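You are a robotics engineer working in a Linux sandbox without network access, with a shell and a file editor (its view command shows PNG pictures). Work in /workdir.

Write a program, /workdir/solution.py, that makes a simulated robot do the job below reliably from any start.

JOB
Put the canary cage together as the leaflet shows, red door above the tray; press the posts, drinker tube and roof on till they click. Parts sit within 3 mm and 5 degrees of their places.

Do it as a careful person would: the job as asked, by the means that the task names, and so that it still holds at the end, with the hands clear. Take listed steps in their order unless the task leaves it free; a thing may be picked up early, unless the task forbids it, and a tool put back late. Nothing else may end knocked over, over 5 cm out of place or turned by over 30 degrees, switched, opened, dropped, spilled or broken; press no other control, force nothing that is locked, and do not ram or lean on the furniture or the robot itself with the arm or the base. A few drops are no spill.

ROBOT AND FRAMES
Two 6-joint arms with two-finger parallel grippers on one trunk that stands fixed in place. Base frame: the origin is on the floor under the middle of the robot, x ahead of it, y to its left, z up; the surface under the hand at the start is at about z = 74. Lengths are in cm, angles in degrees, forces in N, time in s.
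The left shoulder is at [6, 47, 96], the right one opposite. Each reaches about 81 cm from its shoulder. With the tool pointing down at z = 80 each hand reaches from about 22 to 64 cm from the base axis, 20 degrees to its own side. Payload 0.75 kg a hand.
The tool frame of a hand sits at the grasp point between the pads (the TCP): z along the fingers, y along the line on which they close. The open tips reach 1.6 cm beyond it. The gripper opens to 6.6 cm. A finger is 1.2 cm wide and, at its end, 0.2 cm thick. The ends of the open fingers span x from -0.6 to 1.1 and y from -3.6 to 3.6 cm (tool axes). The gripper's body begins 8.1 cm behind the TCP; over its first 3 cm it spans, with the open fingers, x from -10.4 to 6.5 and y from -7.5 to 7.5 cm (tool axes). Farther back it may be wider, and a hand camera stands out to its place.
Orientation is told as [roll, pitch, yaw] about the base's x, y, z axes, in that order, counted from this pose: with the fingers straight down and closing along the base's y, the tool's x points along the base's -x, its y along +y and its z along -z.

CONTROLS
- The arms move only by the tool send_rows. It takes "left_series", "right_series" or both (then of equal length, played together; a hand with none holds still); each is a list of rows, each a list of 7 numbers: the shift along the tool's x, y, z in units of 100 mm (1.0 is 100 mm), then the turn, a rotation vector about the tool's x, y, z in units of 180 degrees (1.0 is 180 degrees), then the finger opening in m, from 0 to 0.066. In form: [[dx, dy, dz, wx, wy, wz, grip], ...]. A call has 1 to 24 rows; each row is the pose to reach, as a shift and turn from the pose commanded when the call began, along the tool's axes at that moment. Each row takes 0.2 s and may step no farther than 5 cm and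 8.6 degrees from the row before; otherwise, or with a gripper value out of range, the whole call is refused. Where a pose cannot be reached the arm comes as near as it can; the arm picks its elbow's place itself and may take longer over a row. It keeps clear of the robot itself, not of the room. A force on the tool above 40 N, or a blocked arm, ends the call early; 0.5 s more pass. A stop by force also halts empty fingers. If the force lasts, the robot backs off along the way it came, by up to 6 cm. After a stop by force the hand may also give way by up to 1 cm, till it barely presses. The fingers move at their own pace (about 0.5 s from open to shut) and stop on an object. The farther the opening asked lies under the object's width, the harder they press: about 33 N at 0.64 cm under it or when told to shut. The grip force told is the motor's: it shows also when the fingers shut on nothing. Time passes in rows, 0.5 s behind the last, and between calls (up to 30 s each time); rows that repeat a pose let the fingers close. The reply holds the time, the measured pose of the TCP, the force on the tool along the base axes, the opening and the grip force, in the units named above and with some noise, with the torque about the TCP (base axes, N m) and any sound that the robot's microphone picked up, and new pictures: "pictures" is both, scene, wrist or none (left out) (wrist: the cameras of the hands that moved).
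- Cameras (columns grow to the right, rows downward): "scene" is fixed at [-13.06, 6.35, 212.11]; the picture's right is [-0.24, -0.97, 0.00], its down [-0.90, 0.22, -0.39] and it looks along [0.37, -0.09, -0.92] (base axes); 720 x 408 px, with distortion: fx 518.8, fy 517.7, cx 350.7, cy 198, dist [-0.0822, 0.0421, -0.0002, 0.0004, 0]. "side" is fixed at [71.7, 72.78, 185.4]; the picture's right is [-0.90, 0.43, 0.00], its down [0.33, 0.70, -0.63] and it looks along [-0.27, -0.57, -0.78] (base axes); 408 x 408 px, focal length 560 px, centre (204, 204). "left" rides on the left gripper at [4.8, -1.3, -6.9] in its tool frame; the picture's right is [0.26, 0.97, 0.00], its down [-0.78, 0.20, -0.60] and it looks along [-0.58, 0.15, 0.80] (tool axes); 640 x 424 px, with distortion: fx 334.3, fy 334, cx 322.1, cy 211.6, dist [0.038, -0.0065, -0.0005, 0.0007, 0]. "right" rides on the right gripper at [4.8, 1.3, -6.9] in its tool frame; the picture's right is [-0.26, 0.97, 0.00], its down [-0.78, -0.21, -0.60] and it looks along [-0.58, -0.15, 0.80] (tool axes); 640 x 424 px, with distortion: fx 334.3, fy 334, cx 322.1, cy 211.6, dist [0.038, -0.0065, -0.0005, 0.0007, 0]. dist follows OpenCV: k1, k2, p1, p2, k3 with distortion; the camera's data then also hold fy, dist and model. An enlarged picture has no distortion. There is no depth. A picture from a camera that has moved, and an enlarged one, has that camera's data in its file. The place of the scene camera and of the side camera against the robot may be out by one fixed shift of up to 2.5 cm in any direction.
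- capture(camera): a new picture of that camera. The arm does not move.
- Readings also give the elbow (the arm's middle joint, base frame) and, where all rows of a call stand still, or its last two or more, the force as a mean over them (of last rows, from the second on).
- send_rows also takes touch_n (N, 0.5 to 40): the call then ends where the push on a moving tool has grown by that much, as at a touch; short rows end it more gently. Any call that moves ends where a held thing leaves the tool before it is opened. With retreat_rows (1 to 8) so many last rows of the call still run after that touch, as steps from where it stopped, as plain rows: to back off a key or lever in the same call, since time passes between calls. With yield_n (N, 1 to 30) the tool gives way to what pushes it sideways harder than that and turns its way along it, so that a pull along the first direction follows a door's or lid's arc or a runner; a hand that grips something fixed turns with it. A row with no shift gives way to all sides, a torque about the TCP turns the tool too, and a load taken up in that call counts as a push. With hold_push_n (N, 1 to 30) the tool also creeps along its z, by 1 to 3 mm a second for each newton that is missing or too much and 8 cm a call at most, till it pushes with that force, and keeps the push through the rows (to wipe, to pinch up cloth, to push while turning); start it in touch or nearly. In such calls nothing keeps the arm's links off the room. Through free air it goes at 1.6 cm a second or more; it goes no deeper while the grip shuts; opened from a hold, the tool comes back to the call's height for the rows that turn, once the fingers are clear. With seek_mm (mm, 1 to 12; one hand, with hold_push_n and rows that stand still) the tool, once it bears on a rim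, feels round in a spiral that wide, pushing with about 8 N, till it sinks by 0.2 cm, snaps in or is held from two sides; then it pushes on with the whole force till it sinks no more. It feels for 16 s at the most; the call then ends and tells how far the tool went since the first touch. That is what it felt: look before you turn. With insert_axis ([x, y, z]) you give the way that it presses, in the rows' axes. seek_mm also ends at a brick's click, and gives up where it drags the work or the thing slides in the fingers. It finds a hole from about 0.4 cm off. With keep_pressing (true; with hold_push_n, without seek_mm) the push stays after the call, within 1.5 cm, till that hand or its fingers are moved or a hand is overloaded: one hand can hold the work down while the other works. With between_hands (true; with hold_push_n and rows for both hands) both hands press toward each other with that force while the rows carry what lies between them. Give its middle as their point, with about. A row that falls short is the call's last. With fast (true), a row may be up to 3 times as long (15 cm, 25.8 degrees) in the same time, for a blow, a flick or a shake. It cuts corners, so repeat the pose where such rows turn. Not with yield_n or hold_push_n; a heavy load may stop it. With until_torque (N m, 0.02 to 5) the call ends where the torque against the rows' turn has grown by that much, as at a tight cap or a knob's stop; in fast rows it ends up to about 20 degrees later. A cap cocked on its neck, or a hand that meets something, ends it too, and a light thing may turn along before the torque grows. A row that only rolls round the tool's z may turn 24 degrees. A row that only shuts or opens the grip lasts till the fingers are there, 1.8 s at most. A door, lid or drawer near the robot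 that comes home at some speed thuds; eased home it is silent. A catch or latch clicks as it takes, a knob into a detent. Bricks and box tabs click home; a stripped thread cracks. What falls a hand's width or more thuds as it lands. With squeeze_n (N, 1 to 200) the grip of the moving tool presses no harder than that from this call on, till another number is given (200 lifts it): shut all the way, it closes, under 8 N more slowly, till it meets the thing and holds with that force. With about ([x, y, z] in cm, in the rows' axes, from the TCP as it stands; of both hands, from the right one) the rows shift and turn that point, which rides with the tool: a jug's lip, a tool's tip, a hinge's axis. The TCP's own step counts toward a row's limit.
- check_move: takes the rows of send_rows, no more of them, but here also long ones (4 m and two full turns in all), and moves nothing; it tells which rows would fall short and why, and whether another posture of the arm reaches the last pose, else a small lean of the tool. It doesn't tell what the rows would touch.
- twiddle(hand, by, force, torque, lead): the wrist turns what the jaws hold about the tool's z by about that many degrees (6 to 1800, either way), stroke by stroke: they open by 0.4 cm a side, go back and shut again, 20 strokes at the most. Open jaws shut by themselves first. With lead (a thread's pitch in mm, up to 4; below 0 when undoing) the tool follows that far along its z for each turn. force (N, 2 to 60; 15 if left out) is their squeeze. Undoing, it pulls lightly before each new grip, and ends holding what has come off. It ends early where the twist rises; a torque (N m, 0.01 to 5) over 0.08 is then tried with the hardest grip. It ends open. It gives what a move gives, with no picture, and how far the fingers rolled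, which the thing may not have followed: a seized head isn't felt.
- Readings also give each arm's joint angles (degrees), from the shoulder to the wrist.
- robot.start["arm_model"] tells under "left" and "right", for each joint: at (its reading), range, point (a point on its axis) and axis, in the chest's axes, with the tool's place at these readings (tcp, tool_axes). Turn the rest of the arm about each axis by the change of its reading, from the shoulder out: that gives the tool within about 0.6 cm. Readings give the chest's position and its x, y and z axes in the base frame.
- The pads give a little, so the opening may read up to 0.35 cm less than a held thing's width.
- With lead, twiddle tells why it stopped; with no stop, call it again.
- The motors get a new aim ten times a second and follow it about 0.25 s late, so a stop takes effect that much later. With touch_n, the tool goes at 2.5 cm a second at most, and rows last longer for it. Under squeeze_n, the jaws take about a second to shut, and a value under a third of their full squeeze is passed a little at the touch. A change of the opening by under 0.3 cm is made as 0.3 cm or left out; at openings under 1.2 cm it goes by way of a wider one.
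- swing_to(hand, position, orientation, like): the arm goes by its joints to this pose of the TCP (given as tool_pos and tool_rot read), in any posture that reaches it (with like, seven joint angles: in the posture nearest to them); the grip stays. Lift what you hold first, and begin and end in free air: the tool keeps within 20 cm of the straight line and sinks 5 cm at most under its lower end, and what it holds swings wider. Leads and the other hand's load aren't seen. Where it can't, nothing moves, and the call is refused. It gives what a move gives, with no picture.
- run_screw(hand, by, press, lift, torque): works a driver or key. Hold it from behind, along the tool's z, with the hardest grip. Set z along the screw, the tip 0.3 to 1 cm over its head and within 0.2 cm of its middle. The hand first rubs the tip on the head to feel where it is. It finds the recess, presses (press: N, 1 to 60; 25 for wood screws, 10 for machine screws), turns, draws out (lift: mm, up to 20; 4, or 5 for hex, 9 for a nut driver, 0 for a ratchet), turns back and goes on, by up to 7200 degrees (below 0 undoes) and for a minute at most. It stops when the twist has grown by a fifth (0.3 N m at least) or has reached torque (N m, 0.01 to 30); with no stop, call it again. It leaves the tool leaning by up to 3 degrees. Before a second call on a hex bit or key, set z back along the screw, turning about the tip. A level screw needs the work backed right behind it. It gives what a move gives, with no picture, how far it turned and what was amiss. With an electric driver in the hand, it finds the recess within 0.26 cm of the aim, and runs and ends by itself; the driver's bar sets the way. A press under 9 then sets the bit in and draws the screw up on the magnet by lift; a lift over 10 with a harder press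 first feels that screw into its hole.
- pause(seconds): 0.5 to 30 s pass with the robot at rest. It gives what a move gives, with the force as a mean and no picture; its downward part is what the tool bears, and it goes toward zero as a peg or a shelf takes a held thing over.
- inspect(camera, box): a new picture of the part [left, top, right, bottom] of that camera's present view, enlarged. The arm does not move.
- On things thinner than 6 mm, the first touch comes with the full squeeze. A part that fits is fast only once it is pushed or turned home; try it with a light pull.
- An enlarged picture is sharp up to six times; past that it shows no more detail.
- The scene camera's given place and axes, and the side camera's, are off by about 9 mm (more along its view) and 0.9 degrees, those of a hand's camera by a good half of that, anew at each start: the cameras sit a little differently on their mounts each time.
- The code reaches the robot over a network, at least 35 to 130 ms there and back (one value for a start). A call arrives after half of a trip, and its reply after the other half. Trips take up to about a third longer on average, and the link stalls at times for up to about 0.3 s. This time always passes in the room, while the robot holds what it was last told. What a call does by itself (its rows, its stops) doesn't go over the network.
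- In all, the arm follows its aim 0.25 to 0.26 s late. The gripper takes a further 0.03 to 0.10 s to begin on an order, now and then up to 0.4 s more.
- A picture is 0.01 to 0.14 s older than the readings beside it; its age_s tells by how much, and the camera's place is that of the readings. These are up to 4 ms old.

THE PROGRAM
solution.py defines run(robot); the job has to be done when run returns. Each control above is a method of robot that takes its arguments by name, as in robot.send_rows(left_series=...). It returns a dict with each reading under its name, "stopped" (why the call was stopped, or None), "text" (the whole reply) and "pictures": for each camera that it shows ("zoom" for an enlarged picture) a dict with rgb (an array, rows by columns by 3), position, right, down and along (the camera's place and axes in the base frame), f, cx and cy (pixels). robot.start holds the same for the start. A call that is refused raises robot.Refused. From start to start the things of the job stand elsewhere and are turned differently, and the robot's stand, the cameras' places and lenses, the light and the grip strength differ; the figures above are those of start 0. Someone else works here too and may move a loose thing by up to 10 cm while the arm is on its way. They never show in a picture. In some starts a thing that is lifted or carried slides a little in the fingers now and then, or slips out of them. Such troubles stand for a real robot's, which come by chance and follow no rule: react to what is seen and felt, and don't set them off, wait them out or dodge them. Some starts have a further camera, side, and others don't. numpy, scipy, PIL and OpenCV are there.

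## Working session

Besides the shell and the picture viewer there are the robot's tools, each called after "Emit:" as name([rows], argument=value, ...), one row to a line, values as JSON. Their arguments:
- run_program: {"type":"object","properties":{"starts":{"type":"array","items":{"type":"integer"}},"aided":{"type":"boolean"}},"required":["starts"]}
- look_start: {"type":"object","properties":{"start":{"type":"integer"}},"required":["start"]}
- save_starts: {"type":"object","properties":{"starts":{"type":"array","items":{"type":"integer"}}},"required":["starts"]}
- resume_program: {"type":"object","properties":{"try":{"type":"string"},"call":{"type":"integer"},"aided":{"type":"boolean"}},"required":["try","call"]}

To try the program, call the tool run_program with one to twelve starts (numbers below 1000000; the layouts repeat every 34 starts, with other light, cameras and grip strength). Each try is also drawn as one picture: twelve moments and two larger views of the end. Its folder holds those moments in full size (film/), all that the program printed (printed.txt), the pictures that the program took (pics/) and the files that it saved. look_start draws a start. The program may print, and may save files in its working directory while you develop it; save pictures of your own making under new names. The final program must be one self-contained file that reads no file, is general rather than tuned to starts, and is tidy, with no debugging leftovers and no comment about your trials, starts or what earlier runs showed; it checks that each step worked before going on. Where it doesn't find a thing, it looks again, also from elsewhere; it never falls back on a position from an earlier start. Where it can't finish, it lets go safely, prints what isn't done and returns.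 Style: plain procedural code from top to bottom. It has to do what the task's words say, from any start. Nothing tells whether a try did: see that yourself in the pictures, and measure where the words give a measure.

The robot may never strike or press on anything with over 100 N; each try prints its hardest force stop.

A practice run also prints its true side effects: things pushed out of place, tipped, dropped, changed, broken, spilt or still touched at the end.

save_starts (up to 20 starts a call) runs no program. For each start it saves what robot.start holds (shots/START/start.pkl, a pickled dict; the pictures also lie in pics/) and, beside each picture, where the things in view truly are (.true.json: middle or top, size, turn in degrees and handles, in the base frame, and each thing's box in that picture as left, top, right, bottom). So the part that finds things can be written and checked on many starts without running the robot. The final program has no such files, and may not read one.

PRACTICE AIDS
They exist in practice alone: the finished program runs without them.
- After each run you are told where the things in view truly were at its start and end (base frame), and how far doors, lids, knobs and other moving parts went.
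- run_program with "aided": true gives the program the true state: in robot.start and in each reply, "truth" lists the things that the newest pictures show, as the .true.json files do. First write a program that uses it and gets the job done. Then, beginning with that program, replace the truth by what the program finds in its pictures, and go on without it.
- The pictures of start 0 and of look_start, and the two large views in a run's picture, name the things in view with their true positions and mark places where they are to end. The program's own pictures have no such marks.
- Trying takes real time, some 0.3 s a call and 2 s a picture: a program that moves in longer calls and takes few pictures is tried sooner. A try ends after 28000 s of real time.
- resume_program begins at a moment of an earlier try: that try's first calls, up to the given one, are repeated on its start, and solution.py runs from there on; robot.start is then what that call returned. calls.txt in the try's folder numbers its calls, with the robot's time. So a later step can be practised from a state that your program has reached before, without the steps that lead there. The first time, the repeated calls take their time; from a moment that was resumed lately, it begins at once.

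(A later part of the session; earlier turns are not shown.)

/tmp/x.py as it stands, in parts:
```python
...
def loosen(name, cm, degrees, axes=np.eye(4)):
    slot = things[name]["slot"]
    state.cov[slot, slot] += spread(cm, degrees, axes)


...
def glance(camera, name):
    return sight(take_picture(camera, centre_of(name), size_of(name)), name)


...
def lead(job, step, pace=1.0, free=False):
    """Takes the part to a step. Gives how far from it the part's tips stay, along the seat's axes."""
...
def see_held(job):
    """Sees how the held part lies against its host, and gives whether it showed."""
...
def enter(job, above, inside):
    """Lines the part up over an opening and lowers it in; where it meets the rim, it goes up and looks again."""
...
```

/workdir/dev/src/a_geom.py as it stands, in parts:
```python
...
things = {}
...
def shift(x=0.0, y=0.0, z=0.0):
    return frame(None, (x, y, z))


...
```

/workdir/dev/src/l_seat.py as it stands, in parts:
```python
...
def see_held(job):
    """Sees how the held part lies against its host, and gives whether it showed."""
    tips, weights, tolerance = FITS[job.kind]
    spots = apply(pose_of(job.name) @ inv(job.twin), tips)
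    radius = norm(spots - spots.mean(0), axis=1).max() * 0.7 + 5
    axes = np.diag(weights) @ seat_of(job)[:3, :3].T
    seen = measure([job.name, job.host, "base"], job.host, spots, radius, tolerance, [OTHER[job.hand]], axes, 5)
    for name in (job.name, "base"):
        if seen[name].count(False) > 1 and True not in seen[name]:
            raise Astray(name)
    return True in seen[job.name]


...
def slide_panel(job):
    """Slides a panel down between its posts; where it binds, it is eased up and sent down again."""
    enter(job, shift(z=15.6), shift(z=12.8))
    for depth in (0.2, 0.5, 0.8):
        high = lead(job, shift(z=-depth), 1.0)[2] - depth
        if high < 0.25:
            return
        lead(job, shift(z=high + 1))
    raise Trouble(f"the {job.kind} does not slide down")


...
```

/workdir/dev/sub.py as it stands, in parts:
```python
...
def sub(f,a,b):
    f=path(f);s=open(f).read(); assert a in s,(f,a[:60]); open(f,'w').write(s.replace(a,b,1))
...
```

```bash
cd /workdir/dev; cat src/b_shapes.py
```

```text
# ---------------------------------------------------------------- the parts, each upright in its own frame
# The cage's frame is the base's: at the middle of its underside, x along it, the tray slot towards -y.

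def base_shape():
    ends = [box((8.42, 11.4), (-7.4, 7.4), (0.3, 2.6), GREEN), box((9, 9.48), (-7.4, 7.4), (2.6, 4.6), GREEN),
            box((10.52, 11.4), (-7.4, 7.4), (2.6, 4.6), GREEN)]
    ends += [box((9.48, 10.52), ys, (2.6, 4.6), GREEN) for ys in ((-7.4, -6.52), (-5.48, 5.48), (6.52, 7.4))]
    return make_shape([box((-11.4, 11.4), (-7.4, 7.4), (0.03, 0.3), GREEN), box((-9, 9), (5.2, 7.4), (0.3, 4.6), GREEN),
                       box((-9, 9), (-7.4, -5.2), (2.1, 4.6), GREEN), *mirrored(ends)])


def grille_shape():
    rim = mirrored([box((8.3, 8.9), (-5.1, 5.1), (0, 0.4), WHITE)]) + mirrored([box((-8.9, 8.9), (4.6, 5.1), (0, 0.4), WHITE)], 1)
    return make_shape([box((-0.6, 0.6), (-5.1, 5.1), (0, 0.4), WHITE), box((-0.28, 0.28), (-1.58, 1.58), (0.4, 2.2), WHITE), *rim],
                      unseen=[box((-8.3, 8.3), (-4.6, 4.6), (0.1, 0.3), WHITE)])


def tray_shape():
    nose = solid([(x, 6.8, z) for x in (-8.3, 8.3) for z in (0, 1.5)] + [(x, 7.4, z) for x in (-8.05, 8.05) for z in (0.15, 1.35)], WHITE)
    return make_shape([box((-8.3, 8.3), (-5, 6.8), (0, 0.2), WHITE), box((-9, 9), (-5.4, -5), (0, 2), WHITE), nose,
                       box((-1.2, 1.2), (-7.4, -5.4), (0.3, 1.7), WHITE), box((-8.3, 8.3), (-5, -4.8), (0, 1.5), WHITE),
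                       *mirrored([box((8, 8.3), (-5, 6.8), (0, 1.5), WHITE)])])


def post_solids():
    """The post's frame lies at the top of its peg."""
    rib = taper([(z, (gap, 0.9), (gap, 0.9)) for z, gap in ((0, 0.25), (13.6, 0.25), (14.1, 0.4))], GREEN)
    return [box((-0.4, 0.4), (-0.4, 0.4), (0, 14.1), GREEN), rod([(14.1, 0.35), (15.05, 0.35), (15.2, 0.2)], GREEN, sides=12),
            *mirrored(mirrored([rib]), 1)]


def post_shape():
    peg = taper([(z, (-half, half), (-half, half)) for z, half in ((0, 0.5), (-1.45, 0.5), (-1.7, 0.33))], GREEN)
    return make_shape([*post_solids(), peg], 0.2)


def panel_frame(half):
    wedge = taper([(0, (0.25 - half, half - 0.25), (-0.06, 0.06)), (0.4, (-half, half), (-0.2, 0.2)), (1, (-half, half), (-0.2, 0.2))], WHITE)
    return [wedge, box((-half, half), (-0.2, 0.2), (12.7, 13.9), WHITE), *mirrored([box((half - 0.8, half), (-0.2, 0.2), (1, 12.7), WHITE)])]


def window(left, right, sill, top):
    return [box(xs, (-0.2, 0.2), zs, WHITE) for xs, zs in (
        ((left - 0.3, right + 0.3), (sill - 0.8, sill)), ((left - 0.3, right + 0.3), (top, top + 0.3)),
        ((left - 0.3, left), (sill, top)), ((right, right + 0.3), (sill, top)))]


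def wires(half, left=0.0, right=0.0, sill=5.0, top=5.0):
    spans = [((-half, left), (1, 12.7)), ((right, half), (1, 12.7)), ((-half, half), (1, sill)), ((-half, half), (top, 12.7))]
    return [box(xs, (-0.08, 0.08), zs, WIRE) for xs, zs in spans]


def cradles():
    cheek = taper([(z, (inner, 0.95), (-0.1, 1.2)) for z, inner in ((6.4, 0.65), (7.5, 0.65), (7.9, 0.87))], GREEN)
    return mirrored(moved([box((-0.95, 0.95), (-0.1, 1.2), (6, 6.4), GREEN), *mirrored([cheek])], shift(4.5)))


def clip_panel_shape():
    clip = [box((-2, 2), (-0.2, 1.7), (4.4, 4.7), YELLOW), box((-2, 2), (-0.2, 0.2), (4.7, 7), YELLOW),
            box((-2, 2), (1.4, 1.7), (4.7, 7), YELLOW), *mirrored([box((1.7, 2), (0.2, 1.4), (4.7, 7), YELLOW)])]
    return make_shape([*panel_frame(9.5), *cradles(), *clip], unseen=wires(8.7))


def door_panel_shape():
    door = [box((-0.7, 0.7), (-0.4, 0), (8.9, 9.9), RED), box((-2.75, 2.75), (-0.25, -0.1), (9.7, 9.85), RED),
            *mirrored([box((2.6, 2.75), (-0.25, -0.1), (1.2, 9.7), RED)])]
    return make_shape([*panel_frame(9.5), *cradles(), *door, *window(6.18, 8.18, 4.5, 8.2)], unseen=wires(8.7, 6.18, 8.18, 4.5, 8.2))


def end_panel_shape():
    return make_shape([*panel_frame(5.5), *window(-1.9, 1.9, 5, 9.2)], unseen=wires(4.7, -1.9, 1.9, 5, 9.2))


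def perch_solid():
    return rod([(-5.65, 0.5), (-5.55, 0.6), (5.55, 0.6), (5.65, 0.5)], WOOD, turn("x", 90))


def cuttlebone_shape():
    rings = [(0, 0.82, 0.26), (0.4, 1.18, 0.36), (1.1, 1.45, 0.45), (2.2, 1.58, 0.5)]
    angles = np.arange(12) * np.pi / 6
    return make_shape([solid([(wide * np.cos(a), thick * np.sin(a), s * (3.5 - z))
                              for z, wide, thick in rings for a in angles for s in (-1, 1)], WHITE)], 0.15)


def foot_shape():
    hook = taper([(z, (-0.7, 0.7), (inner, 2.4)) for z, inner in ((2.4, 2.1), (1.9, 2.1), (1.6, 2.25))], BLUE)
    trough = [box((-0.7, 0.7), (1.6, 3.8), (2.4, 2.65), BLUE), box((-0.7, 0.7), (1.6, 1.84), (2.4, 3.4), BLUE),
              box((-0.7, 0.7), (3.56, 3.8), (2.4, 3.4), BLUE), *mirrored([box((0.46, 0.7), (1.6, 3.8), (2.4, 3.4), BLUE)])]
    return make_shape([rod([(0, 1.5), (3.4, 1.5)], BLUE, sides=24), rod([(3.4, 1.05), (4.05, 1.05), (4.2, 0.9)], BLUE, sides=20),
                       box((-0.8, 0.8), (1, 1.6), (0, 3.4), BLUE), hook, *trough], 0.12)


def feeder_shape():
    hook = taper([(z, (-1.6, 1.6), (inner, 2)) for z, inner in ((3.7, 1.7), (3.2, 1.7), (2.9, 1.85))], YELLOW)
    return make_shape([box((-2.2, 2.2), (-2, 1.2), (0, 0.3), YELLOW), box((-2.2, 2.2), (-2, -1.75), (0, 4), YELLOW),
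                       box((-2.2, 2.2), (0.95, 1.2), (0, 4), YELLOW), *mirrored([box((1.95, 2.2), (-2, 1.2), (0, 4), YELLOW)]),
                       box((-1.6, 1.6), (1.2, 2), (3.7, 4), YELLOW), hook], 0.15)


def roof_shape():
    rim = mirrored([box((9.2, 11.2), (-7.2, 7.2), (0, 0.6), GREEN)]) + mirrored([box((-11.2, 11.2), (5.4, 7.2), (0, 0.6), GREEN)], 1)
    dome = taper([(z, (-9.3, 9.3), (-half, half)) for z, half in ((0.6, 5.6), (2, 4.9), (3.2, 3.3), (3.9, 0.8))], WHITE)
    return make_shape([*rim, box((-3.12, 3.12), (-0.63, 0.63), (5.62, 6.86), GREEN),
                       *mirrored([box((2.42, 2.98), (-0.35, 0.35), (3.9, 5.62), GREEN)])], unseen=[dome])


def perch_rack_solids():
    bar = [box((-3, 3), (3.6, 4.4), (0.6, 1.2), WOOD), box((-1.15, 1.15), (3.6, 4.4), (1.2, 1.8), WOOD),
           *mirrored([box((2.45, 3), (3.6, 4.4), (1.2, 1.8), WOOD)])]
    holder = [box((-1.4, 1.4), ys, (0.6, 2.8), WOOD) for ys in ((-12.2, -11.7), (-8.3, -7.8))]
    return [box((-3, 3), (-12.5, 7), (0, 0.6), WOOD), *mirrored(bar, 1), *holder,
            *mirrored([box((0.6, 1.4), (-12.2, -7.8), (0.6, 2.8), WOOD)])]


def panel_rack_shape():
    blocks = [box((-13.05, 13.05), ys, (0.6, 2.5), WOOD) for ys in ((0.26, 4.6), (5.1, 7.25))]
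    return make_shape([box((-13.05, 13.05), (-7.25, 7.25), (0, 0.6), WOOD), *mirrored(blocks, 1)], 0.4)


def post_rack_shape():
    return make_shape([box((-2.2, 2.2), (-10, 10), (0, 2.3), WOOD)], 0.4)


def tube_shape():
    return make_shape([rod([(0, 1.39), (5.65, 1.39), (6.12, 1.1)], PALE, sides=24)], 0.15)


SHAPES = {"base": base_shape(), "grille": grille_shape(), "tray": tray_shape(), "post": post_shape(),
          "clip panel": clip_panel_shape(), "door panel": door_panel_shape(), "end panel": end_panel_shape(),
          "perch": make_shape([perch_solid()], 0.15), "cuttlebone": cuttlebone_shape(), "foot": foot_shape(),
          "feeder": feeder_shape(), "tube": tube_shape(), "roof": roof_shape(), "post rack": post_rack_shape(),
          "panel rack": panel_rack_shape(), "perch rack": make_shape(perch_rack_solids())}

RACKED = {
    "post rack": {f"post {k + 1}": shift(0, 5 * k - 7.5, 2.3) for k in range(4)},
    "panel rack": {"end panel 1": shift(-7.2, -4.85, 0.6) @ turn("x", 2), "end panel 2": shift(7.2, -4.85, 0.6) @ turn("x", 2),
                   "door panel": shift(0, 0, 0.6) @ turn("x", -1.8),
                   "clip panel": shift(0, 4.85, 0.6) @ turn("z", 180) @ turn("x", -3)},
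    "perch rack": {"perch 1": shift(-1.8, 0, 1.8), "perch 2": shift(1.8, 0, 1.8)}}


def kind_of(name):
    return name.rstrip(" 1234")
```

```bash
cd /workdir/dev; cat src/g_look.py; cat src/e_belief.py
```

```text
# ---------------------------------------------------------------- looking

SURE = 1000
FLIPS = {"base": turn("z", 180), "tube": shift(z=6.12) @ turn("x", 180), "feeder": shift(y=-0.8) @ turn("z", 180)}


def bodies_from(eye, without=()):
    """Everything that can hide something, with its pose in the axes of a camera at eye."""
    bodies = [(thing["shape"], pose_of(name)) for name, thing in things.items() if thing["shape"] and name not in without]
    bodies += [(DECK_SHAPE, np.eye(4)), *arm_bodies("left"), *arm_bodies("right")]
    back = inv(eye)
    return [(shape, back @ pose) for shape, pose in bodies]


def zoom_box(camera, eye, focus, radius):
    """The part of a camera's view that shows a ball round focus, and about the lens of its enlarged picture."""
    lens, spot = state.lens[camera], apply(inv(eye), focus)
    middle = project(lens, spot)
    if spot[2] < 3 or (middle < 0).any() or (middle > lens["size"]).any():
        return None, None
    zoom = np.clip(lens["size"][1] * spot[2] / (2 * radius * lens["f"][1]), 1, 6)
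    half = lens["size"] / zoom / 2
    corner = np.clip(middle, half, lens["size"] - half) - half
    return np.r_[corner, corner + 2 * half], {**lens, "f": lens["f"] * zoom, "c": (lens["c"] - corner) * zoom}


def take_picture(camera, focus=None, radius=None):
    part = None if focus is None else zoom_box(camera, pose_of(camera + " camera"), focus, radius)[0]
    if part is None or part[2] - part[0] > 0.9 * state.lens[camera]["size"][0]:
        reply = note(state.robot.capture(camera=camera))
    else:
        reply = note(state.robot.inspect(camera=camera, box=np.round(part).astype(int).tolist()))
    return {**prepare(next(iter(reply["pictures"].values()))), "camera": camera + " camera"}


def best_fit(pic, shape, told, cov, others):
    """The best of several fits near a told pose: (pose, information, share of the edges found)."""
    _, slope = slopes(pic, told, {"point": shape["corners"], "normal": np.full((len(shape["corners"]), 2), 0.7)})
    reach = np.sqrt(np.median(np.sum(slope @ cov * slope, 1)))
    fits = [refine(pic, shape, told, told, cov, others, (int(np.clip(2.5 * reach, 6, 16)), 6, 4))]
    if reach > 2.5:
        for _, start in scatter_search(pic, shape, told, cov, others):
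            if gap(start, fits[0][0])[0] > 0.03:
                fits.append(refine(pic, shape, start, told, cov, others))
    offs = [untwist(inv(told) @ fit[0]) for fit in fits]
    return fits[np.argmax([fit[2] - 0.004 * off @ inv(cov) @ off for fit, off in zip(fits, offs)])]


def bias_of(shape, pose):
    """Covariance of the error that all edges of a thing share in one picture, mostly in its distance."""
    middle = apply(pose, middle_of(shape))
    ray = np.r_[middle @ pose[:3, :3], 0, 0, 0] * 0.02 / min(radius_of(shape), 9)
    return np.outer(ray, ray) + spread(0.015, 0.9 / radius_of(shape), shift(*middle_of(shape)))


def slack_of(name):
    """The thing whose pose is at fault when this one isn't quite where it was thought, and how it may have moved."""
    parent = things[name]["parent"]
    if parent in HANDS:
        return name, spread((0.4, 0.08, 0.4), (1.5, 9, 1.5), inv(things[name]["pose"]))
    if parent in RACKED:
        return slack_of(parent)
    if parent is not None:
        return name, spread((0.05, 0.8, 0.05), 0.2) if name == "tray" else spread(0.25, 15 / radius_of(things[name]["shape"]))
    return name, spread((0.7, 0.7, 0.02), (0.1, 0.1, 50 / radius_of(things[name]["shape"])), frame(pose_of(name)[:3, :3].T))


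def sight(pic, name, least=0.45, start=None):
    """Fits a thing in a picture, from a start if one is given, and learns from that if enough of its edges were found.

    Gives whether they were, or None if too little of the thing is in view."""
    eye, pose, shape = pose_of(pic["camera"]), pose_of(name), things[name]["shape"]
    told, others = inv(eye) @ pose, bodies_from(eye, [name])
    least = min(least, 0.27) if name in state.faint else least
    if start is None and len(edge_marks(pic, shape, told, others)["own"]) < 20:
        return None
    slope = adjoint(inv(pose)) @ (slope_of(name) - slope_of(pic["camera"]))
    cov, bias = slope @ state.cov @ slope.T, bias_of(shape, told)
    if start is None:
        found, info, share, _ = best_fit(pic, shape, told, cov + bias, others)
    else:
        found, info, share, _ = refine(pic, shape, inv(eye) @ start, told, cov + bias, others)
    change = untwist(inv(told) @ found)
    surprise = change @ np.linalg.solve(cov + bias, change)
    if start is None and (share < least + 0.05 or surprise > 20):
        culprit, slack = slack_of(name)
        carry = slope[:, things[culprit]["slot"]]
        wider = cov + carry @ slack @ carry.T
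        again = best_fit(pic, shape, told, wider + bias, others)
        log(f"  wider {name}: share {share:.2f} -> {again[2]:.2f} d2 {surprise:.0f}")
        if again[2] > max(least + 0.07, share + (0.07 if surprise < 20 else -0.01)):
            (found, info, share, _), cov, change = again, wider, untwist(inv(told) @ again[0])
            state.cov[things[culprit]["slot"], things[culprit]["slot"]] += slack
    log(f"  sight {pic['camera']} {name}: share {share:.2f} d2 {change @ inv(cov + bias) @ change:.1f}", change * [1, 1, 1, 57, 57, 57])
    show(pic, name, shape, found, others, share)
    if share < least:
        return False
    learn(slope, cov @ np.linalg.solve(cov + bias, change), np.linalg.solve(np.eye(6) + info @ bias, info))
    if kind_of(name) in FLIPS and things[name]["votes"] < SURE:
        weigh_sides(pic, name, found, others)
    return True


def weigh_sides(pic, name, found, others):
    """Counts what a picture says for and against the way round that a thing is thought to be, and turns it if need be."""
    thing, flip = things[name], FLIPS[kind_of(name)]
    fits = [refine(pic, thing["shape"], pose, pose, spread(0.04, 0.5), others, (4,)) for pose in (found, found @ flip)]
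    kept, flipped = ((share - 0.45) * length for _, _, share, length in fits)
    thing["votes"] += kept - flipped
    log("   votes", name, "%.0f" % thing["votes"])
    if thing["votes"] < 0:
        slot, carry = thing["slot"], adjoint(inv(flip))
        state.cov[slot] = carry @ state.cov[slot]
        state.cov[:, slot] = state.cov[:, slot] @ carry.T
        thing.update(pose=thing["pose"] @ flip, votes=-thing["votes"])


def doubt(name, against, spots, axes, cov):
    """Standard error (cm), along some axes, of where a thing lies against another, at the worst of some spots."""
    slope = slope_of(name) - slope_of(against)
    rows = np.array([axes @ (slope[:3] - skew(point) @ slope[3:]) for point in spots])
    return np.sqrt(np.sum(rows @ cov * rows, (1, 2)).max())


def cov_after(camera, names, focus, radius, q=None):
    """The filter's covariance as it would be after a look by a camera, whose arm may stand at other angles."""
    cov, kept = state.cov.copy(), None
    if q is not None:
        arm = arms[camera]
        kept, arm["read"] = arm["read"], q - arm["offset"] - arm["flex"]
        cov[arm["flex slot"]], cov[:, arm["flex slot"]] = 0, 0
        cov[arm["flex slot"], arm["flex slot"]] = np.diag(FLEX ** 2)
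    eye = pose_of(camera + " camera")
    lens = zoom_box(camera, eye, focus, radius)[1]
    for name in names if lens else ():
        pose = pose_of(name)
        marks = edge_marks(lens, things[name]["shape"], inv(eye) @ pose, bodies_from(eye, [name]), most=90)
        if len(marks["own"]) >= 20:
            flow = slopes(lens, inv(eye) @ pose, marks)[1]
            clear = np.where(marks["same"].all(1), 0.3, 0.8) * min(1.0, len(flow) / 60)
            slope = adjoint(inv(pose)) @ (slope_of(name) - slope_of(camera + " camera"))
            info = (flow.T * mark_weights(lens, inv(eye) @ pose, marks) * clear) @ flow
            info = np.linalg.solve(np.eye(6) + info @ bias_of(things[name]["shape"], inv(eye) @ pose), info)
            cov -= gain_of(slope, info, cov) @ (slope @ cov)
    if kept is not None:
        arms[camera]["read"] = kept
    return cov


def effort(a, b):
    """About how many seconds an arm takes between two sets of joint angles."""
    return np.abs(a - b) @ [0.03, 0.025, 0.02, 0.012, 0.015, 0.012]


def viewpoints(hand, focus, radius, room, heights=(12, 28, 45, 62, 82), count=26):
    """Joint angles from which the hand's camera sees a ball round focus over its fingers, from different sides."""
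    mount = things[hand + " camera"]["pose"]
    ray = mount[:3, :3] @ [0, -0.26, 0.966]
    aside = np.cross(ray, [0, 1, 0]) / norm(np.cross(ray, [0, 1, 0]))
    back = inv(frame(np.c_[aside, np.cross(ray, aside), ray], mount[:3, 3]))
    now, found = joints_now(hand), []
    for height in heights:
        for bearing in np.arange(0, 360, 22.5 if height < 70 else 90):
            line = shift(*focus) @ turn("z", bearing) @ turn("y", 90 + height)
            options = [(joints_for(hand, line @ shift(z=-max(15, 2.6 * radius) - far) @ turn("z", roll) @ back), far)
                       for far in (2, 8, 16) for roll in (0, 90, 180, 270)]
            options = sorted([(effort(now, q) + 0.15 * far, k, q) for k, (q, far) in enumerate(options) if q is not None])
            clear = next(((cost, q) for cost, _, q in options[:6] if clearance(hand, q, room, load=load_of(hand)) > 3), None)
            found += [clear] if clear else []
    found.sort(key=lambda option: option[0])
    return [found[int(k)] for k in np.linspace(0, len(found) - 1, min(count, len(found)))]


def measure(names, against, spots, radius, tolerance, movers=(), axes=np.eye(3), most=4):
    """Looks at things round some spots till the first is known well enough against a hand or another thing.

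    Each look is the one that tells most for its time; the hands named as movers may go to look. Gives, for each
    thing, what the looks found: True where it was seen, False where it should have shown and didn't."""
    focus, used, seen = np.mean(spots, 0), [], {name: [] for name in names}
    names = list(seen)
    for _ in range(most):
        now = doubt(names[0], against, spots, axes, state.cov)
        if now < tolerance:
            break
        options = [(0, camera, None) for camera in ("scene", *HANDS)]
        for hand in movers:
            options += [(1 + cost, hand, q) for cost, q in viewpoints(hand, focus, radius, room_for(hand))]
        rated = []
        for cost, camera, q in options:
            place = (pose_of(camera + " camera") if q is None else tool_at(camera, q) @ things[camera + " camera"]["pose"])[:3, 3]
            if all(camera != before or norm(place - there) > 8 for before, there in used):
                after = doubt(names[0], against, spots, axes, cov_after(camera, names, focus, radius, q))
                gain = np.log(now / max(after, 0.8 * tolerance))
                rated.append((gain / (4 + cost), gain, len(rated), camera, q, place))
        for _, gain, _, camera, q, place in sorted(rated, reverse=True)[:4]:
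            path = [] if q is None else find_path(camera, q, room_for(camera))
            if path is not None:
                break
        else:
            break
        if gain < 0.04:
            break
        if path:
            run_path(camera, path)
        used.append((camera, place))
        pic = take_picture(camera, focus, radius)
        for name in names[::-1]:
            seen[name].append(sight(pic, name))
    log("measure", names[0], "doubt %.3f" % doubt(names[0], against, spots, axes, state.cov), seen)
    return seen


# ---------------------------------------------------------------- what is known, and how well
# One Kalman filter holds the arms' joint errors, the cameras' mounts and every thing's pose. A pose is kept against
# the thing's parent: the room (None), the hand that holds it, or the part that it sits on.

FLEX = np.array([0.2, 0.18, 0.2, 0.35, 0.35, 0.35])


def new_slot(cov):
    size = len(state.cov)
    state.cov = np.pad(state.cov, (0, 6))
    state.cov[size:, size:] = cov
    return slice(size, size + 6)


def add_thing(name, shape, parent, pose, cov):
    things[name] = {"shape": shape, "votes": 0, "slot": things[name]["slot"] if name in things else new_slot(cov)}
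    put_thing(name, parent, pose, cov)


def put_thing(name, parent, pose, cov):
    """Starts anew with a thing, at this pose against its parent."""
    things[name].update(parent=parent, pose=pose)
    slot = things[name]["slot"]
    state.cov[slot], state.cov[:, slot] = 0, 0
    state.cov[slot, slot] = cov


def loosen(name, cm, degrees, axes=np.eye(4)):
    slot = things[name]["slot"]
    state.cov[slot, slot] += spread(cm, degrees, axes)


def pose_of(name):
    if name is None:
        return np.eye(4)
    if name in HANDS:
        return tool_at(name, joints_now(name))
    return pose_of(things[name]["parent"]) @ things[name]["pose"]


def family_of(name):
    """A thing, and all that sits on it."""
    return [name] + [kin for other, thing in things.items() if thing["parent"] == name for kin in family_of(other)]


def slope_of(name):
    """How a hand or thing moves (as a twist at the base frame's origin) with the filter's unknowns."""
    if name is None:
        return np.zeros((6, len(state.cov)))
    if name in HANDS:
        slope = slope_of(None)
        twists = joint_twists(link_poses(name, joints_now(name)))
        slope[:, arms[name]["offset slot"]] = slope[:, arms[name]["flex slot"]] = twists
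        return slope
    slope = slope_of(things[name]["parent"])
    slope[:, things[name]["slot"]] = adjoint(pose_of(name))
    return slope


def gain_of(slope, info, cov):
    """The filter's gain for a sight of slope @ unknowns that holds this information."""
    across = cov @ slope.T
    return across @ np.linalg.solve(np.eye(6) + info @ slope @ across, info)


def learn(slope, change, info):
    """Takes in that slope @ unknowns is best changed by change, after a sight with this information."""
    across = state.cov @ slope.T
    step = across @ np.linalg.solve(slope @ across + 1e-10 * np.eye(6), change)
    state.cov -= gain_of(slope, info, state.cov) @ across.T
    state.cov = (state.cov + state.cov.T) / 2
    for arm in arms.values():
        arm["offset"] += step[arm["offset slot"]]
        arm["flex"] += step[arm["flex slot"]]
    for thing in things.values():
        thing["pose"] = thing["pose"] @ twist(step[thing["slot"]])


def read_tool(reply, hand):
    rot = Rotation.from_euler("xyz", reply[hand + "_tool_rot"], degrees=True).as_matrix()
    return frame(rot, reply[hand + "_tool_pos"]) @ DOWN


def note(reply):
    """Takes in a reply's readings. The passing part of a joint's error is forgotten as the arm moves."""
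    for hand, arm in arms.items():
        if hand + "_tool_pos" not in reply:
            continue
        told = np.delete(reply[hand + "_joint angles"], 2) * np.where([1, 0, 0, 1, 0, 1], -1 if hand == "left" else 1, 1)
        read = solve_joints(hand, read_tool(reply, hand))
        if not np.abs(read - told).max() < 3:
            read = told
        keep = np.exp(-(np.abs(read - arm.get("read", read)).max() / 40) ** 1.4)
        slot = arm["flex slot"]
        state.cov[slot] *= keep
        state.cov[:, slot] *= keep
        state.cov[slot, slot] += np.diag(FLEX ** 2) * (1 - keep ** 2)
        arm.update(read=read, flex=arm["flex"] * keep, width=reply[hand + "_gripper_width"],
                   force=np.array(reply[hand + "_ft_force"], float))
    state.heard += " ".join(line for line in reply.get("text", "").split("\n") if line.startswith("heard"))
    return reply


def begin(robot):
    arms.clear()
    things.clear()
    state.robot, state.cov, state.heard, state.lens = robot, np.zeros((0, 0)), "", {}
    state.random, state.clutter, state.seated = np.random.default_rng(1), np.zeros((0, 3)), {}
    state.faint, state.rack_home = set(), None
    SHAPES["base"] = base_shape()
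    for hand in HANDS:
        arms[hand] = {"offset": np.zeros(6), "flex": np.zeros(6), "trim": np.zeros(6), "stick": np.zeros(6),
                      "offset slot": new_slot(np.diag([1.5, 0.8, 0.8, 2.5, 2.5, 2.5]) ** 2),
                      "flex slot": new_slot(np.diag(FLEX ** 2)), "aim": None, "grip": 6.6, "holds": None, "needs": []}
    note(robot.start)
    for camera in ("scene", *HANDS):
        shot = robot.start["pictures"][camera]
        state.lens[camera] = lens_of(shot)
        if camera == "scene":
            add_thing("scene camera", None, None, told_pose(shot), spread(1.2, 1.0))
        else:
            add_thing(camera + " camera", None, camera, inv(pose_of(camera)) @ told_pose(shot), spread(0.7, 0.6))
```

```bash
cd /workdir/dev; cat src/f_motion.py
```

```text
# ---------------------------------------------------------------- moving an arm

SAG = np.array([0, 0.026, 0.022, 0.055, 0.03, 0])
STICK = np.array([0.28, 0.1, 0.35, 0.15, 0.15, 0.22])
GAINS = np.array([43, 265, 227, 78, 37, 10.4])


def lags(hand, read):
    """How far past their angles the joints are aimed to bear the arm's weight, and their dead bands (degrees)."""
    links = link_poses(hand, read)
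    twists = np.degrees(joint_twists(links))
    lever = -(twists[:3] - skew(apply(links[5], (0, 0, -10))) @ twists[3:])[2]
    band = STICK + arms[hand]["stick"] + np.abs(lever) * [0, 0.012, 0, 0, 0, 0]
    return arms[hand]["trim"] - SAG * lever, np.maximum(band, 0.05)


def give_for(hand, force, point):
    """How far past their angles the joints are aimed (degrees) so that the hand pushes with a force (N) at a point."""
    twists = np.degrees(joint_twists(link_poses(hand, joints_now(hand))))
    return np.degrees(force @ (twists[:3] - skew(point) @ twists[3:]) / 100 / GAINS)


def has_lost(hand):
    """Whether the fingers have closed further than the part that they held lets them."""
    arm = arms[hand]
    return arm["holds"] is not None and arm["width"] < max(arm["span"] - 0.6, 0.35 * arm["span"])


def send(hand, poses):
    """Sends the tool's aim through these poses. False if the arm was stopped or fell short."""
    arm, poses, done = arms[hand], list(poses), True
    while poses:
        back, rows, last = inv(arm["aim"]), [], np.zeros(6)
        while poses and len(rows) < 24:
            row = untwist(back @ poses[0])
            over = max(norm(row[:3] - last[:3]) / 4.9, np.degrees(norm(row[3:] - last[3:])) / 8.4)
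            if rows and (norm(row[3:]) > 2.6 or over > 1 and norm(row[3:]) > 1):
                break
            if over > 1:
                poses.insert(0, blend(arm["aim"], poses[0], 0.5))
                continue
            arm["aim"], last = poses.pop(0), row
            rows.append([*(row[:3] / 10).tolist(), *(row[3:] / np.pi).tolist(), arm["grip"] / 100])
        reply = note(state.robot.send_rows(**{hand + "_series": rows}))
        if reply["stopped"] or "out of reach" in reply["text"]:
            log(hand, "stopped:", reply["text"].split("\n")[-2:])
            arm.update(aim=tool_at(hand, arm["read"]), adrift=True)
            if arm["holds"]:
                note(state.robot.pause(seconds=1))
            done, poses = False, []
        for side in filter(has_lost, HANDS):
            raise Trouble(f"the {kind_of(arms[side]['holds'])} has slipped out of the fingers")
    return done


def take_aim(hand):
    """In free air, gives the arm an aim that is known, at about the place where it stands."""
    arm = arms[hand]
    aim = tool_at(hand, arm["read"] + lags(hand, arm["read"])[0])
    angles = Rotation.from_matrix((aim @ DOWN)[:3, :3]).as_euler("xyz", degrees=True)
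    try:
        note(state.robot.swing_to(hand=hand, position=aim[:3, 3].tolist(), orientation=angles.tolist()))
        arm.update(aim=aim, adrift=False)
    except state.robot.Refused:
        arm.update(aim=tool_at(hand, arm["read"]) if arm["aim"] is None else arm["aim"], adrift=True)


def follow(hand, path, free=True, press=None, hold=0):
    """Takes the joints through true angles, one set for each row, aiming past their sag and friction.

    Moves in free air teach the sag and the friction. With press, the aim also gives way for that force (N)."""
    arm = arms[hand]
    reads = [arm["read"]] + [q - arm["offset"] - arm["flex"] for q in path]
    way, aims = np.zeros(6), []
    for k in range(1, len(reads)):
        way = np.clip((reads[min(k + 1, len(path))] - reads[max(k - 2, 0)]) / 0.06, -1, 1)
        sag, band = lags(hand, reads[k])
        aims.append(reads[k] + sag + way * band + (0 if press is None else press * k / len(path)))
    done = send(hand, [tool_at(hand, q) for q in aims + aims[-1:] * hold])
    if done and free:
        sag, band = lags(hand, arm["read"])
        rest = aims[-1] - arm["read"] - sag
        slid = (arm["read"] - reads[0]) * way > 0.1
        miss = np.clip(rest - np.where(slid, way * band, np.clip(rest, -band, band)), -0.8, 0.8)
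        arm["trim"] = np.clip(arm["trim"] + 0.45 * miss, -1.2, 1.2)
        arm["stick"] = np.clip(arm["stick"] + 0.1 * miss * way * slid, -0.15, 0.4)
    return done


def line_to(hand, goal, pace=1.5, start=None):
    """True joint angles along a straight line of the tool, pace cm apart. None if a part is out of reach."""
    start = pose_of(hand) if start is None else start
    length, angle = gap(start, goal)
    count = int(max(length / pace, angle / (2.5 * pace))) + 1
    path = solve_joints(hand, np.array([blend(start, goal, k / count) for k in range(count + 1)]))
    return list(path[1:]) if np.abs(np.diff(path, axis=0)).max() < 25 else None


def slide(hand, goal, pace=1.5, free=True):
    path = line_to(hand, goal, pace)
    if path is None:
        raise Trouble(f"the {hand} arm can't follow the line")
    return follow(hand, path, free)


def settle(hand, goal, tolerance, points=((0, 0, 0),), axes=np.eye(3), tries=5):
    """Corrects the tool in free air till its points read close to where they lie at goal, along some axes."""
    for k in range(tries):
        miss = norm((apply(pose_of(hand), points) - apply(goal, points)) @ axes.T, axis=1).max()
        log("   settle", hand, "%.3f" % miss)
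        if miss < tolerance * (1 + 0.15 * k):
            return
        slide(hand, goal, 1.0)


def set_grip(hand, width, rows=3):
    arms[hand]["grip"] = float(np.clip(width, 0, 6.6))
    send(hand, [arms[hand]["aim"]] * rows)


# ---------------------------------------------------------------- keeping clear

def holder_of(name):
    while name in things:
        name = things[name]["parent"]
    return name


def room_for(hand, without=(), alone=False):
    """Points on everything that is in an arm's way."""
    clouds = [apply(pose_of(name), thing["shape"]["cloud"]) for name, thing in things.items()
              if thing["shape"] and name not in without and (hand is None or holder_of(name) != hand)]
    clouds += [state.clutter, np.linspace((DECK_EDGE, -70, DECK), (DECK_EDGE, 70, DECK), 100)]
    if not alone:
        clouds += [apply(pose, shape["cloud"]) for shape, pose in arm_bodies(OTHER[hand])] + arms[OTHER[hand]]["needs"]
    points = np.vstack(clouds)
    return {"points": points, "tree": cKDTree(points)}


def floor_gap(points):
    """How far points stay over the table, and over the robot's own deck."""
    over_deck = np.maximum(points[:, 0] - DECK_EDGE, points[:, 2] - DECK)
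    return min(points[:, 2].min() - TABLE, over_deck.min())


def clearance(hand, q, room, width=None, load=None, fingers=True):
    """The least gap (cm, up to 4) between the arm at true angles q, or its load of points, and the room."""
    least, bodies = 4.0, arm_bodies(hand, q, width)
    for shape, pose in bodies:
        local = apply(inv(pose), room["points"])
        near = local[((local > shape["corners"].min(0) - 4) & (local < shape["corners"].max(0) + 4)).all(1)]
        first = 0 if fingers or shape is LIMB else len(shape["solids"]) - 1
        if len(near):
            least = min(least, outside(shape, near)[first:].min())
        least = min(least, floor_gap(apply(pose, shape["corners"][16 if first else 0:])))
    if load is not None:
        points = apply(bodies[0][1], load)
        least = min(least, floor_gap(points), room["tree"].query(points, distance_upper_bound=5)[0].min() - 0.4)
    return least


def load_of(hand):
    """Points, in the tool's axes, on all that a hand carries."""
    clouds = [apply(inv(pose_of(hand)) @ pose_of(name), thing["shape"]["cloud"]) for name, thing in things.items()
              if thing["shape"] and holder_of(name) == hand]
    return np.vstack(clouds) if clouds else None


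def sweep(hand, a, b):
    """How far (cm) the hand's farthest parts travel between two sets of joint angles, and how far it turns."""
    poses = [tool_at(hand, a + (b - a) * part) for part in np.linspace(0, 1, 7)]
    steps = np.array([gap(p, q) for p, q in zip(poses, poses[1:])]).max(0) * 6
    return steps[0], steps[1]


def leg_is_clear(hand, a, b, room, load, ends, margin):
    """Whether the arm keeps a margin from a to b; near the path's two ends it may be as close as it is there."""
    length, angle = sweep(hand, a, b)
    count = int((length + 0.25 * angle) / (0.8 + 0.7 * margin)) + 2
    for k in sorted(range(count + 1), key=lambda k: abs(k - count / 2)):
        q = a + (b - a) * k / count
        need = min([margin] + [room_there + 0.04 * margin * np.abs(q - end).max() for end, room_there in ends]) - 0.25
        if clearance(hand, q, room, load=load) < need:
            return False
    return True


def raised(q, lift):
    return np.clip(q + lift * np.array([0, -1, 0.25, 0, 0.75, 0]), LOWEST, HIGHEST)


def ways_out(hand, end, clear):
    """Short paths from a posture into freer air, the simplest first: along a line of the tool, then lifting the arm."""
    tool = tool_at(hand, end)
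    outs = [out for cm in (4, 9) for out in (tool @ shift(z=-cm), shift(z=cm) @ tool)] + [shift(3, 0, 3) @ tool]
    firsts = [[end]] + [[end, q] for q in (joints_for(hand, out) for out in outs) if q is not None and clear(end, q)]
    ways = list(enumerate(firsts))
    for k, way in enumerate(firsts[:1] + firsts[1:][-2:]):
        tops = [raised(way[-1], lift) for lift in (10, 22, 40)]
        tops += [raised(way[-1] + state.random.normal(size=6) * [15, 10, 15, 20, 20, 20], 20) for _ in range(3)]
        ways += [(2 + 2 * k + 1.5 * j, way + [q]) for j, q in enumerate(tops) if clear(way[-1], q)]
    return ways


def find_path(hand, goal, room):
    start, load = joints_now(hand), load_of(hand)
    ends = [(q, clearance(hand, q, room, load=load)) for q in (start, goal)]
    for margin in (2.5, 1.4, 0.7) if ends[1][1] > 0.1 else ():
        def clear(a, b):
            return leg_is_clear(hand, a, b, room, load, ends, margin)

        if clear(start, goal):
            return [goal]
        pairs = itertools.product(ways_out(hand, start, clear), ways_out(hand, goal, clear))
        for (_, out), (_, back) in sorted(pairs, key=lambda pair: pair[0][0] + pair[1][0])[1:200]:
            if clear(out[-1], back[-1]):
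                return out[1:] + back[::-1]
    return None


def run_path(hand, path):
    if arms[hand].get("adrift", True):
        take_aim(hand)
    rows, a = [], joints_now(hand)
    for b in path:
        length, angle = sweep(hand, a, b)
        count = int(max(length / 4.4, angle / 7.6)) + 1
        speeds = np.ones(count) if count < 3 else np.r_[0.5, np.ones(count - 1), 0.5]
        rows += [a + (b - a) * part for part in np.cumsum(speeds) / speeds.sum()]
        a = b
    if not follow(hand, rows):
        raise Trouble(f"the {hand} arm was stopped on its way")


def rest_angles(hand, inward=25):
    return np.array([-inward if hand == "left" else inward, -55, 125, 0, 95, 0.0])


def park(hand, inward=25):
    goal = rest_angles(hand, inward)
    if np.abs(joints_now(hand) - goal).max() > 8:
        path = find_path(hand, goal, room_for(hand))
        run_path(hand, path or [raised(joints_now(hand), 25), goal])


def travel(hand, goal):
    """Takes the arm to true joint angles by a clear way; the other arm makes room if it has to."""
    path = find_path(hand, goal, room_for(hand))
    if path is None and arms[OTHER[hand]]["holds"] is None:
        park(OTHER[hand])
        path = find_path(hand, goal, room_for(hand))
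    if path is None:
        raise Trouble(f"no clear way for the {hand} arm")
    run_path(hand, path)


def reserve(hand, poses):
    """Keeps the other arm out of the room that an arm and its load need at these poses of the tool."""
    other, load = OTHER[hand], load_of(hand)
    needs = [apply(pose, shape["cloud"]) for q in solve_joints(hand, np.array(poses)) if not np.isnan(q).any()
             for shape, pose in arm_bodies(hand, q)] + [apply(pose, load) for pose in poses if load is not None]
    if needs and arms[other]["holds"] is None and clearance(other, joints_now(other), {"points": np.vstack(needs)}) < 2.5:
        park(other)
    arms[hand]["needs"] = needs
```

```bash
cd /workdir/dev; for r in 031_start32 031_start12 030_start12 031_start22; do echo "#### $r"; grep -n -B14 -m1 "panel does not slide down" /workdir/runs/$r/out.txt | sed -E 's/np\.(float64|int64)\(([^)]*)\)/\2/g; s/([0-9]\.[0-9]{2})[0-9]+/\1/g; s/ +/ /g' | grep -v settle | cut -c1-170; done; ls /workdir/runs/030_start12
```

```text
#### 031_start32
392- 569.6 sight scene camera clip panel: share 0.57 d2 1.0 [ 0.04 0.28 0.19 0.98 -0.11 0.25]
393- 569.6 sight left camera base: share 0.80 d2 2.8 [-0.03 -0.03 -0.1 -0.07 0.01 0.04]
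394- 569.6 sight left camera clip panel: share 0.57 d2 1.4 [-0.08 -0.03 0.26 0.12 0.15 0.1 ]
395- 569.6 measure clip panel doubt 0.09 {'clip panel': [True, True], 'base': [True, True]}
396- 573.9 lead [ 0. 0. 15.6] miss [-0.04 0.04 0.01] force [ 6.5 -8. 2.4] width 0.32 ERR [0.02 0.05 0.55] tilt 1
398- 576.5 lead [ 0. 0. 12.8] miss [-0.06 -0.09 -0.22] force [ 2.5 -2.7 2.2] width 0.32 ERR [0.02 0.06 0.52] tilt 0
399- 579.7 lead [ 0. 0. -0.2] miss [-0.25 -0.25 0.61] force [-1.1 0.7 6.2] width 0.32 ERR [0.1 0.15 0.45] tilt 0
400- 580.6 lead [0. 0. 1.41] miss [-0.06 -0.11 -0.02] force [ 0.3 -0.7 -5.2] width 0.32 ERR [0.16 0.04 0.43] tilt 0
401- 581.7 lead [ 0. 0. -0.5] miss [-0.4 -0.37 0.91] force [-2.1 4.2 8.7] width 0.32 ERR [0.21 0.23 0.44] tilt 0
402- 582.7 lead [0. 0. 1.41] miss [-0.06 -0.17 0.02] force [ 0.5 -1. -5.4] width 0.32 ERR [0.09 0.21 0.46] tilt 1
403- 583.9 lead [ 0. 0. -0.8] miss [-0.47 -0.49 1.21] force [-0.5 3.3 9.4] width 0.32 ERR [0.27 0.34 0.44] tilt 0
404- 584.8 lead [0. 0. 1.41] miss [-0.21 -0.13 0.02] force [ 0.5 -1.7 -4.6] width 0.32 ERR [0.21 0.16 0.37] tilt 1
405- 589.1 == checkpoint trouble cpu 209
406:clip panel: the clip panel does not slide down; trying again
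#### 031_start12
436- 667.0 sight scene camera clip panel: share 0.65 d2 10.3 [ 0.27 -0.13 0.15 -0.04 -0.54 0.03]
437- 667.0 measure clip panel doubt 0.08 {'clip panel': [True], 'base': [True]}
438- 669.3 lead [ 0. 0. 15.6] miss [-0.14 0.11 -0.1 ] force [ 2.5 -3.2 2.5] width 0.32 ERR [-0.02 0.01 0.46] tilt 0
442- 673.6 lead [ 0. 0. 12.8] miss [-0.13 -0.13 0.35] force [ 1.1 -0.5 2.6] width 0.32 ERR [-0.06 0.05 0.4 ] tilt 0
443- 677.0 lead [ 0. 0. -0.2] miss [-0.15 -0.14 0.61] force [ 1.4 -0.9 4.1] width 0.32 ERR [0.04 0.13 0.45] tilt 0
444- 678.0 lead [0. 0. 1.41] miss [-0.02 -0.04 0.12] force [-0.3 -0.2 -4.6] width 0.32 ERR [0.08 0.07 0.38] tilt 0
445- 679.2 lead [ 0. 0. -0.5] miss [-0.4 -0.35 0.89] force [-0.7 0.7 6.7] width 0.32 ERR [0.18 0.23 0.44] tilt 0
446- 680.2 lead [0. 0. 1.39] miss [-0.31 -0.16 0.07] force [-0.3 0.8 -4.3] width 0.32 ERR [0.13 0.2 0.41] tilt 0
447- 681.4 lead [ 0. 0. -0.8] miss [-0.7 -0.46 1.18] force [1.4 1.1 9.3] width 0.32 ERR [0.44 0.33 0.43] tilt 0
448- 682.4 lead [0. 0. 1.38] miss [-0.12 -0.07 0.07] force [ 4. -4.8 -3. ] width 0.32 ERR [ 0.06 -0.01 0.41] tilt 0
449- 687.0 == checkpoint trouble cpu 221
450:clip panel: the clip panel does not slide down; trying again
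#### 030_start12
#### 031_start22
585- 834.1 measure end panel 2 doubt 0.09 {'end panel 2': [True, True, True], 'base': [True, True, True]}
586- 837.4 lead [ 0. 0. 15.6] miss [-0.28 0.12 0.33] force [-5.2 6.4 -6. ] width 0.28 ERR [-0.04 0.03 -0.02] tilt 1
591- 842.4 lead [ 0. 0. 12.8] miss [0.02 0.12 0.3 ] force [ 3.6 -5.2 3.2] width 0.28 ERR [-0.01 -0.02 0.55] tilt 1
592- 845.7 lead [ 0. 0. -0.2] miss [-0.2 0.12 0.71] force [-1. 1.4 11.6] width 0.28 ERR [0.08 0.12 0.56] tilt 1
593- 846.7 lead [0. 0. 1.51] miss [-0.16 0.02 0.05] force [ 1.3 2.6 -4.5] width 0.28 ERR [0.06 0.08 0.61] tilt 1
594- 847.9 lead [ 0. 0. -0.5] miss [-0.34 0.23 1.03] force [-1.5 1.3 17.7] width 0.28 ERR [0.2 0.21 0.58] tilt 1
595- 848.9 lead [0. 0. 1.53] miss [-0.24 0.13 0.07] force [-0.6 0.6 -4.5] width 0.28 ERR [0.13 0.18 0.55] tilt 1
596- 850.1 lead [ 0. 0. -0.8] miss [-0.44 0.42 1.28] force [-0.4 2.6 17.8] width 0.28 ERR [0.34 0.18 0.53] tilt 1
597- 851.0 lead [0. 0. 1.48] miss [-0.3 0.21 0.15] force [ 0.2 0. -3.2] width 0.28 ERR [0.18 0.2 0.49] tilt 0
598- 855.6 == checkpoint trouble cpu 294
599:end panel: the end panel does not slide down; trying again
calls.txt
film
film.png
pics
printed.txt
solution.pygrep: /workdir/runs/030_start12/out.txt: No such file or directory
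```

```bash
cd /workdir/dev; cat sub.py; python - <<'E'
from sub import *
sub('l_seat','''    tips, weights, tolerance = FITS[job.kind]
    see_held(job)
    lead(job, step, free=True)''','''    tips, weights, tolerance = FITS[job.kind]
    glance(job.hand, job.name)
    see_held(job)
    lead(job, step, free=True)''')
sub('l_seat','''    """Slides a panel down between its posts; where it binds, it is eased up and sent down again."""
    enter(job, shift(z=15.6), shift(z=12.8))
    for depth in (0.2, 0.5, 0.8):
        high = lead(job, shift(z=-depth), 1.0)[2] - depth
        if high < 0.25:
            return
        lead(job, shift(z=high + 1))
''','''    """Slides a panel down between its posts. Where it stops short, it binds or has slid in the fingers."""
    enter(job, shift(z=15.6), shift(z=12.8))
    for depth in (0.2, 0.5, 0.8):
        high = lead(job, shift(z=-depth), 1.0)[2] - depth
        if high < 0.25:
            return
        lead(job, shift(z=high + 1))
        loosen(job.name, (0.4, 0.05, 0.4), (0.5, 2, 0.5), inv(things[job.name]["pose"]))
        glance(job.hand, job.name)
''')
E
grep -n "def spread" -A8 src/a_geom.py; grep -nE "trying again|== checkpoint" /workdir/runs/031_start22/out.txt | cut -c1-110
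```

```text
def path(f):
    if f.startswith('/'): return f
    return '/workdir/dev/'+f if f[1]!='_' else '/workdir/dev/src/'+f.replace('.py','')+'.py'
def sub(f,a,b):
    f=path(f);s=open(f).read(); assert a in s,(f,a[:60]); open(f,'w').write(s.replace(a,b,1))
def redef(f,name,new):
    "replaces a top-level function"
    import re
    f=path(f);s=open(f).read();m=re.search(r'^def '+name+r'\(.*?(?=\n\n\n|\Z)',s,re.S|re.M);assert m,name
    s=s[:m.start()]+new.strip('\n')+s[m.end():];open(f,'w').write(s.rstrip('\n')+'\n')
97:def spread(cm, degrees, axes=np.eye(4)):
98-    """Covariance of a pose in its own axes, from standard errors along and about the given axes."""
99-    carry = adjoint(axes)
100-    return carry @ np.diag(np.r_[np.ones(3) * cm, np.radians(np.ones(3) * degrees)] ** 2) @ carry.T
101-
102-
103-def yaw_of(pose):
104-    return np.degrees(np.arctan2(pose[1, 0], pose[0, 0]))
105-
41:  98.3 == checkpoint s1 cpu 42
67: 114.2 == checkpoint held grille cpu 47
79: 134.5 == checkpoint s2 cpu 50
123: 230.0 == checkpoint held tray cpu 104
146: 256.7 == checkpoint trouble cpu 111
147:tray: the tray is not in its place; trying again
166: 279.9 == checkpoint held tray cpu 113
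181: 293.6 == checkpoint s3 cpu 117
196: 309.4 == checkpoint s4 cpu 122
244: 409.5 == checkpoint s5 cpu 148
265: 431.9 == checkpoint held post 1 cpu 158
278: 452.9 == checkpoint s6 cpu 162
300: 469.8 == checkpoint held post 2 cpu 169
313: 492.4 == checkpoint s7 cpu 172
334: 509.8 == checkpoint held post 4 cpu 177
347: 535.8 == checkpoint s8 cpu 182
368: 550.7 == checkpoint held post 3 cpu 188
380: 574.3 == checkpoint s9 cpu 191
401: 585.8 == checkpoint held clip panel cpu 195
417: 601.0 == checkpoint s10 cpu 201
439: 617.2 == checkpoint held door panel cpu 204
454: 638.8 == checkpoint s11 cpu 211
457: 638.8 == checkpoint s12 cpu 211
479: 672.5 == checkpoint trouble cpu 233
480:end panel: no clear way for the right arm; trying again
499: 717.7 == checkpoint trouble cpu 254
500:end panel: the right arm was stopped on its way; trying again
502: 734.6 == checkpoint trouble cpu 267
503:end panel: the right arm was stopped on its way; trying again
529: 777.0 == checkpoint held end panel 1 cpu 273
549: 797.9 == checkpoint s13 cpu 286
575: 823.5 == checkpoint held end panel 2 cpu 288
598: 855.6 == checkpoint trouble cpu 294
599:end panel: the end panel does not slide down; trying again
610: 862.9 == checkpoint held end panel 2 cpu 296
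628: 883.6 == checkpoint trouble cpu 304
629:end panel: the end panel 2 is not where it was; trying again
640: 892.2 == checkpoint held end panel 2 cpu 305
665: 914.9 == checkpoint s14 cpu 316
684: 944.4 == checkpoint held perch 1 cpu 328
710: 995.9 == checkpoint trouble cpu 345
711:perch: the right arm can't follow the line; trying again
727:1051.1 == checkpoint trouble cpu 375
728:perch: no clear way for the right arm; trying again
740:1083.0 == checkpoint trouble cpu 390
741:perch: the left arm can't follow the line; trying again
749:1087.5 == checkpoint trouble cpu 404
750:perch: the arms can't bring the perch to its place; trying again
758:1087.5 == checkpoint trouble cpu 405
```

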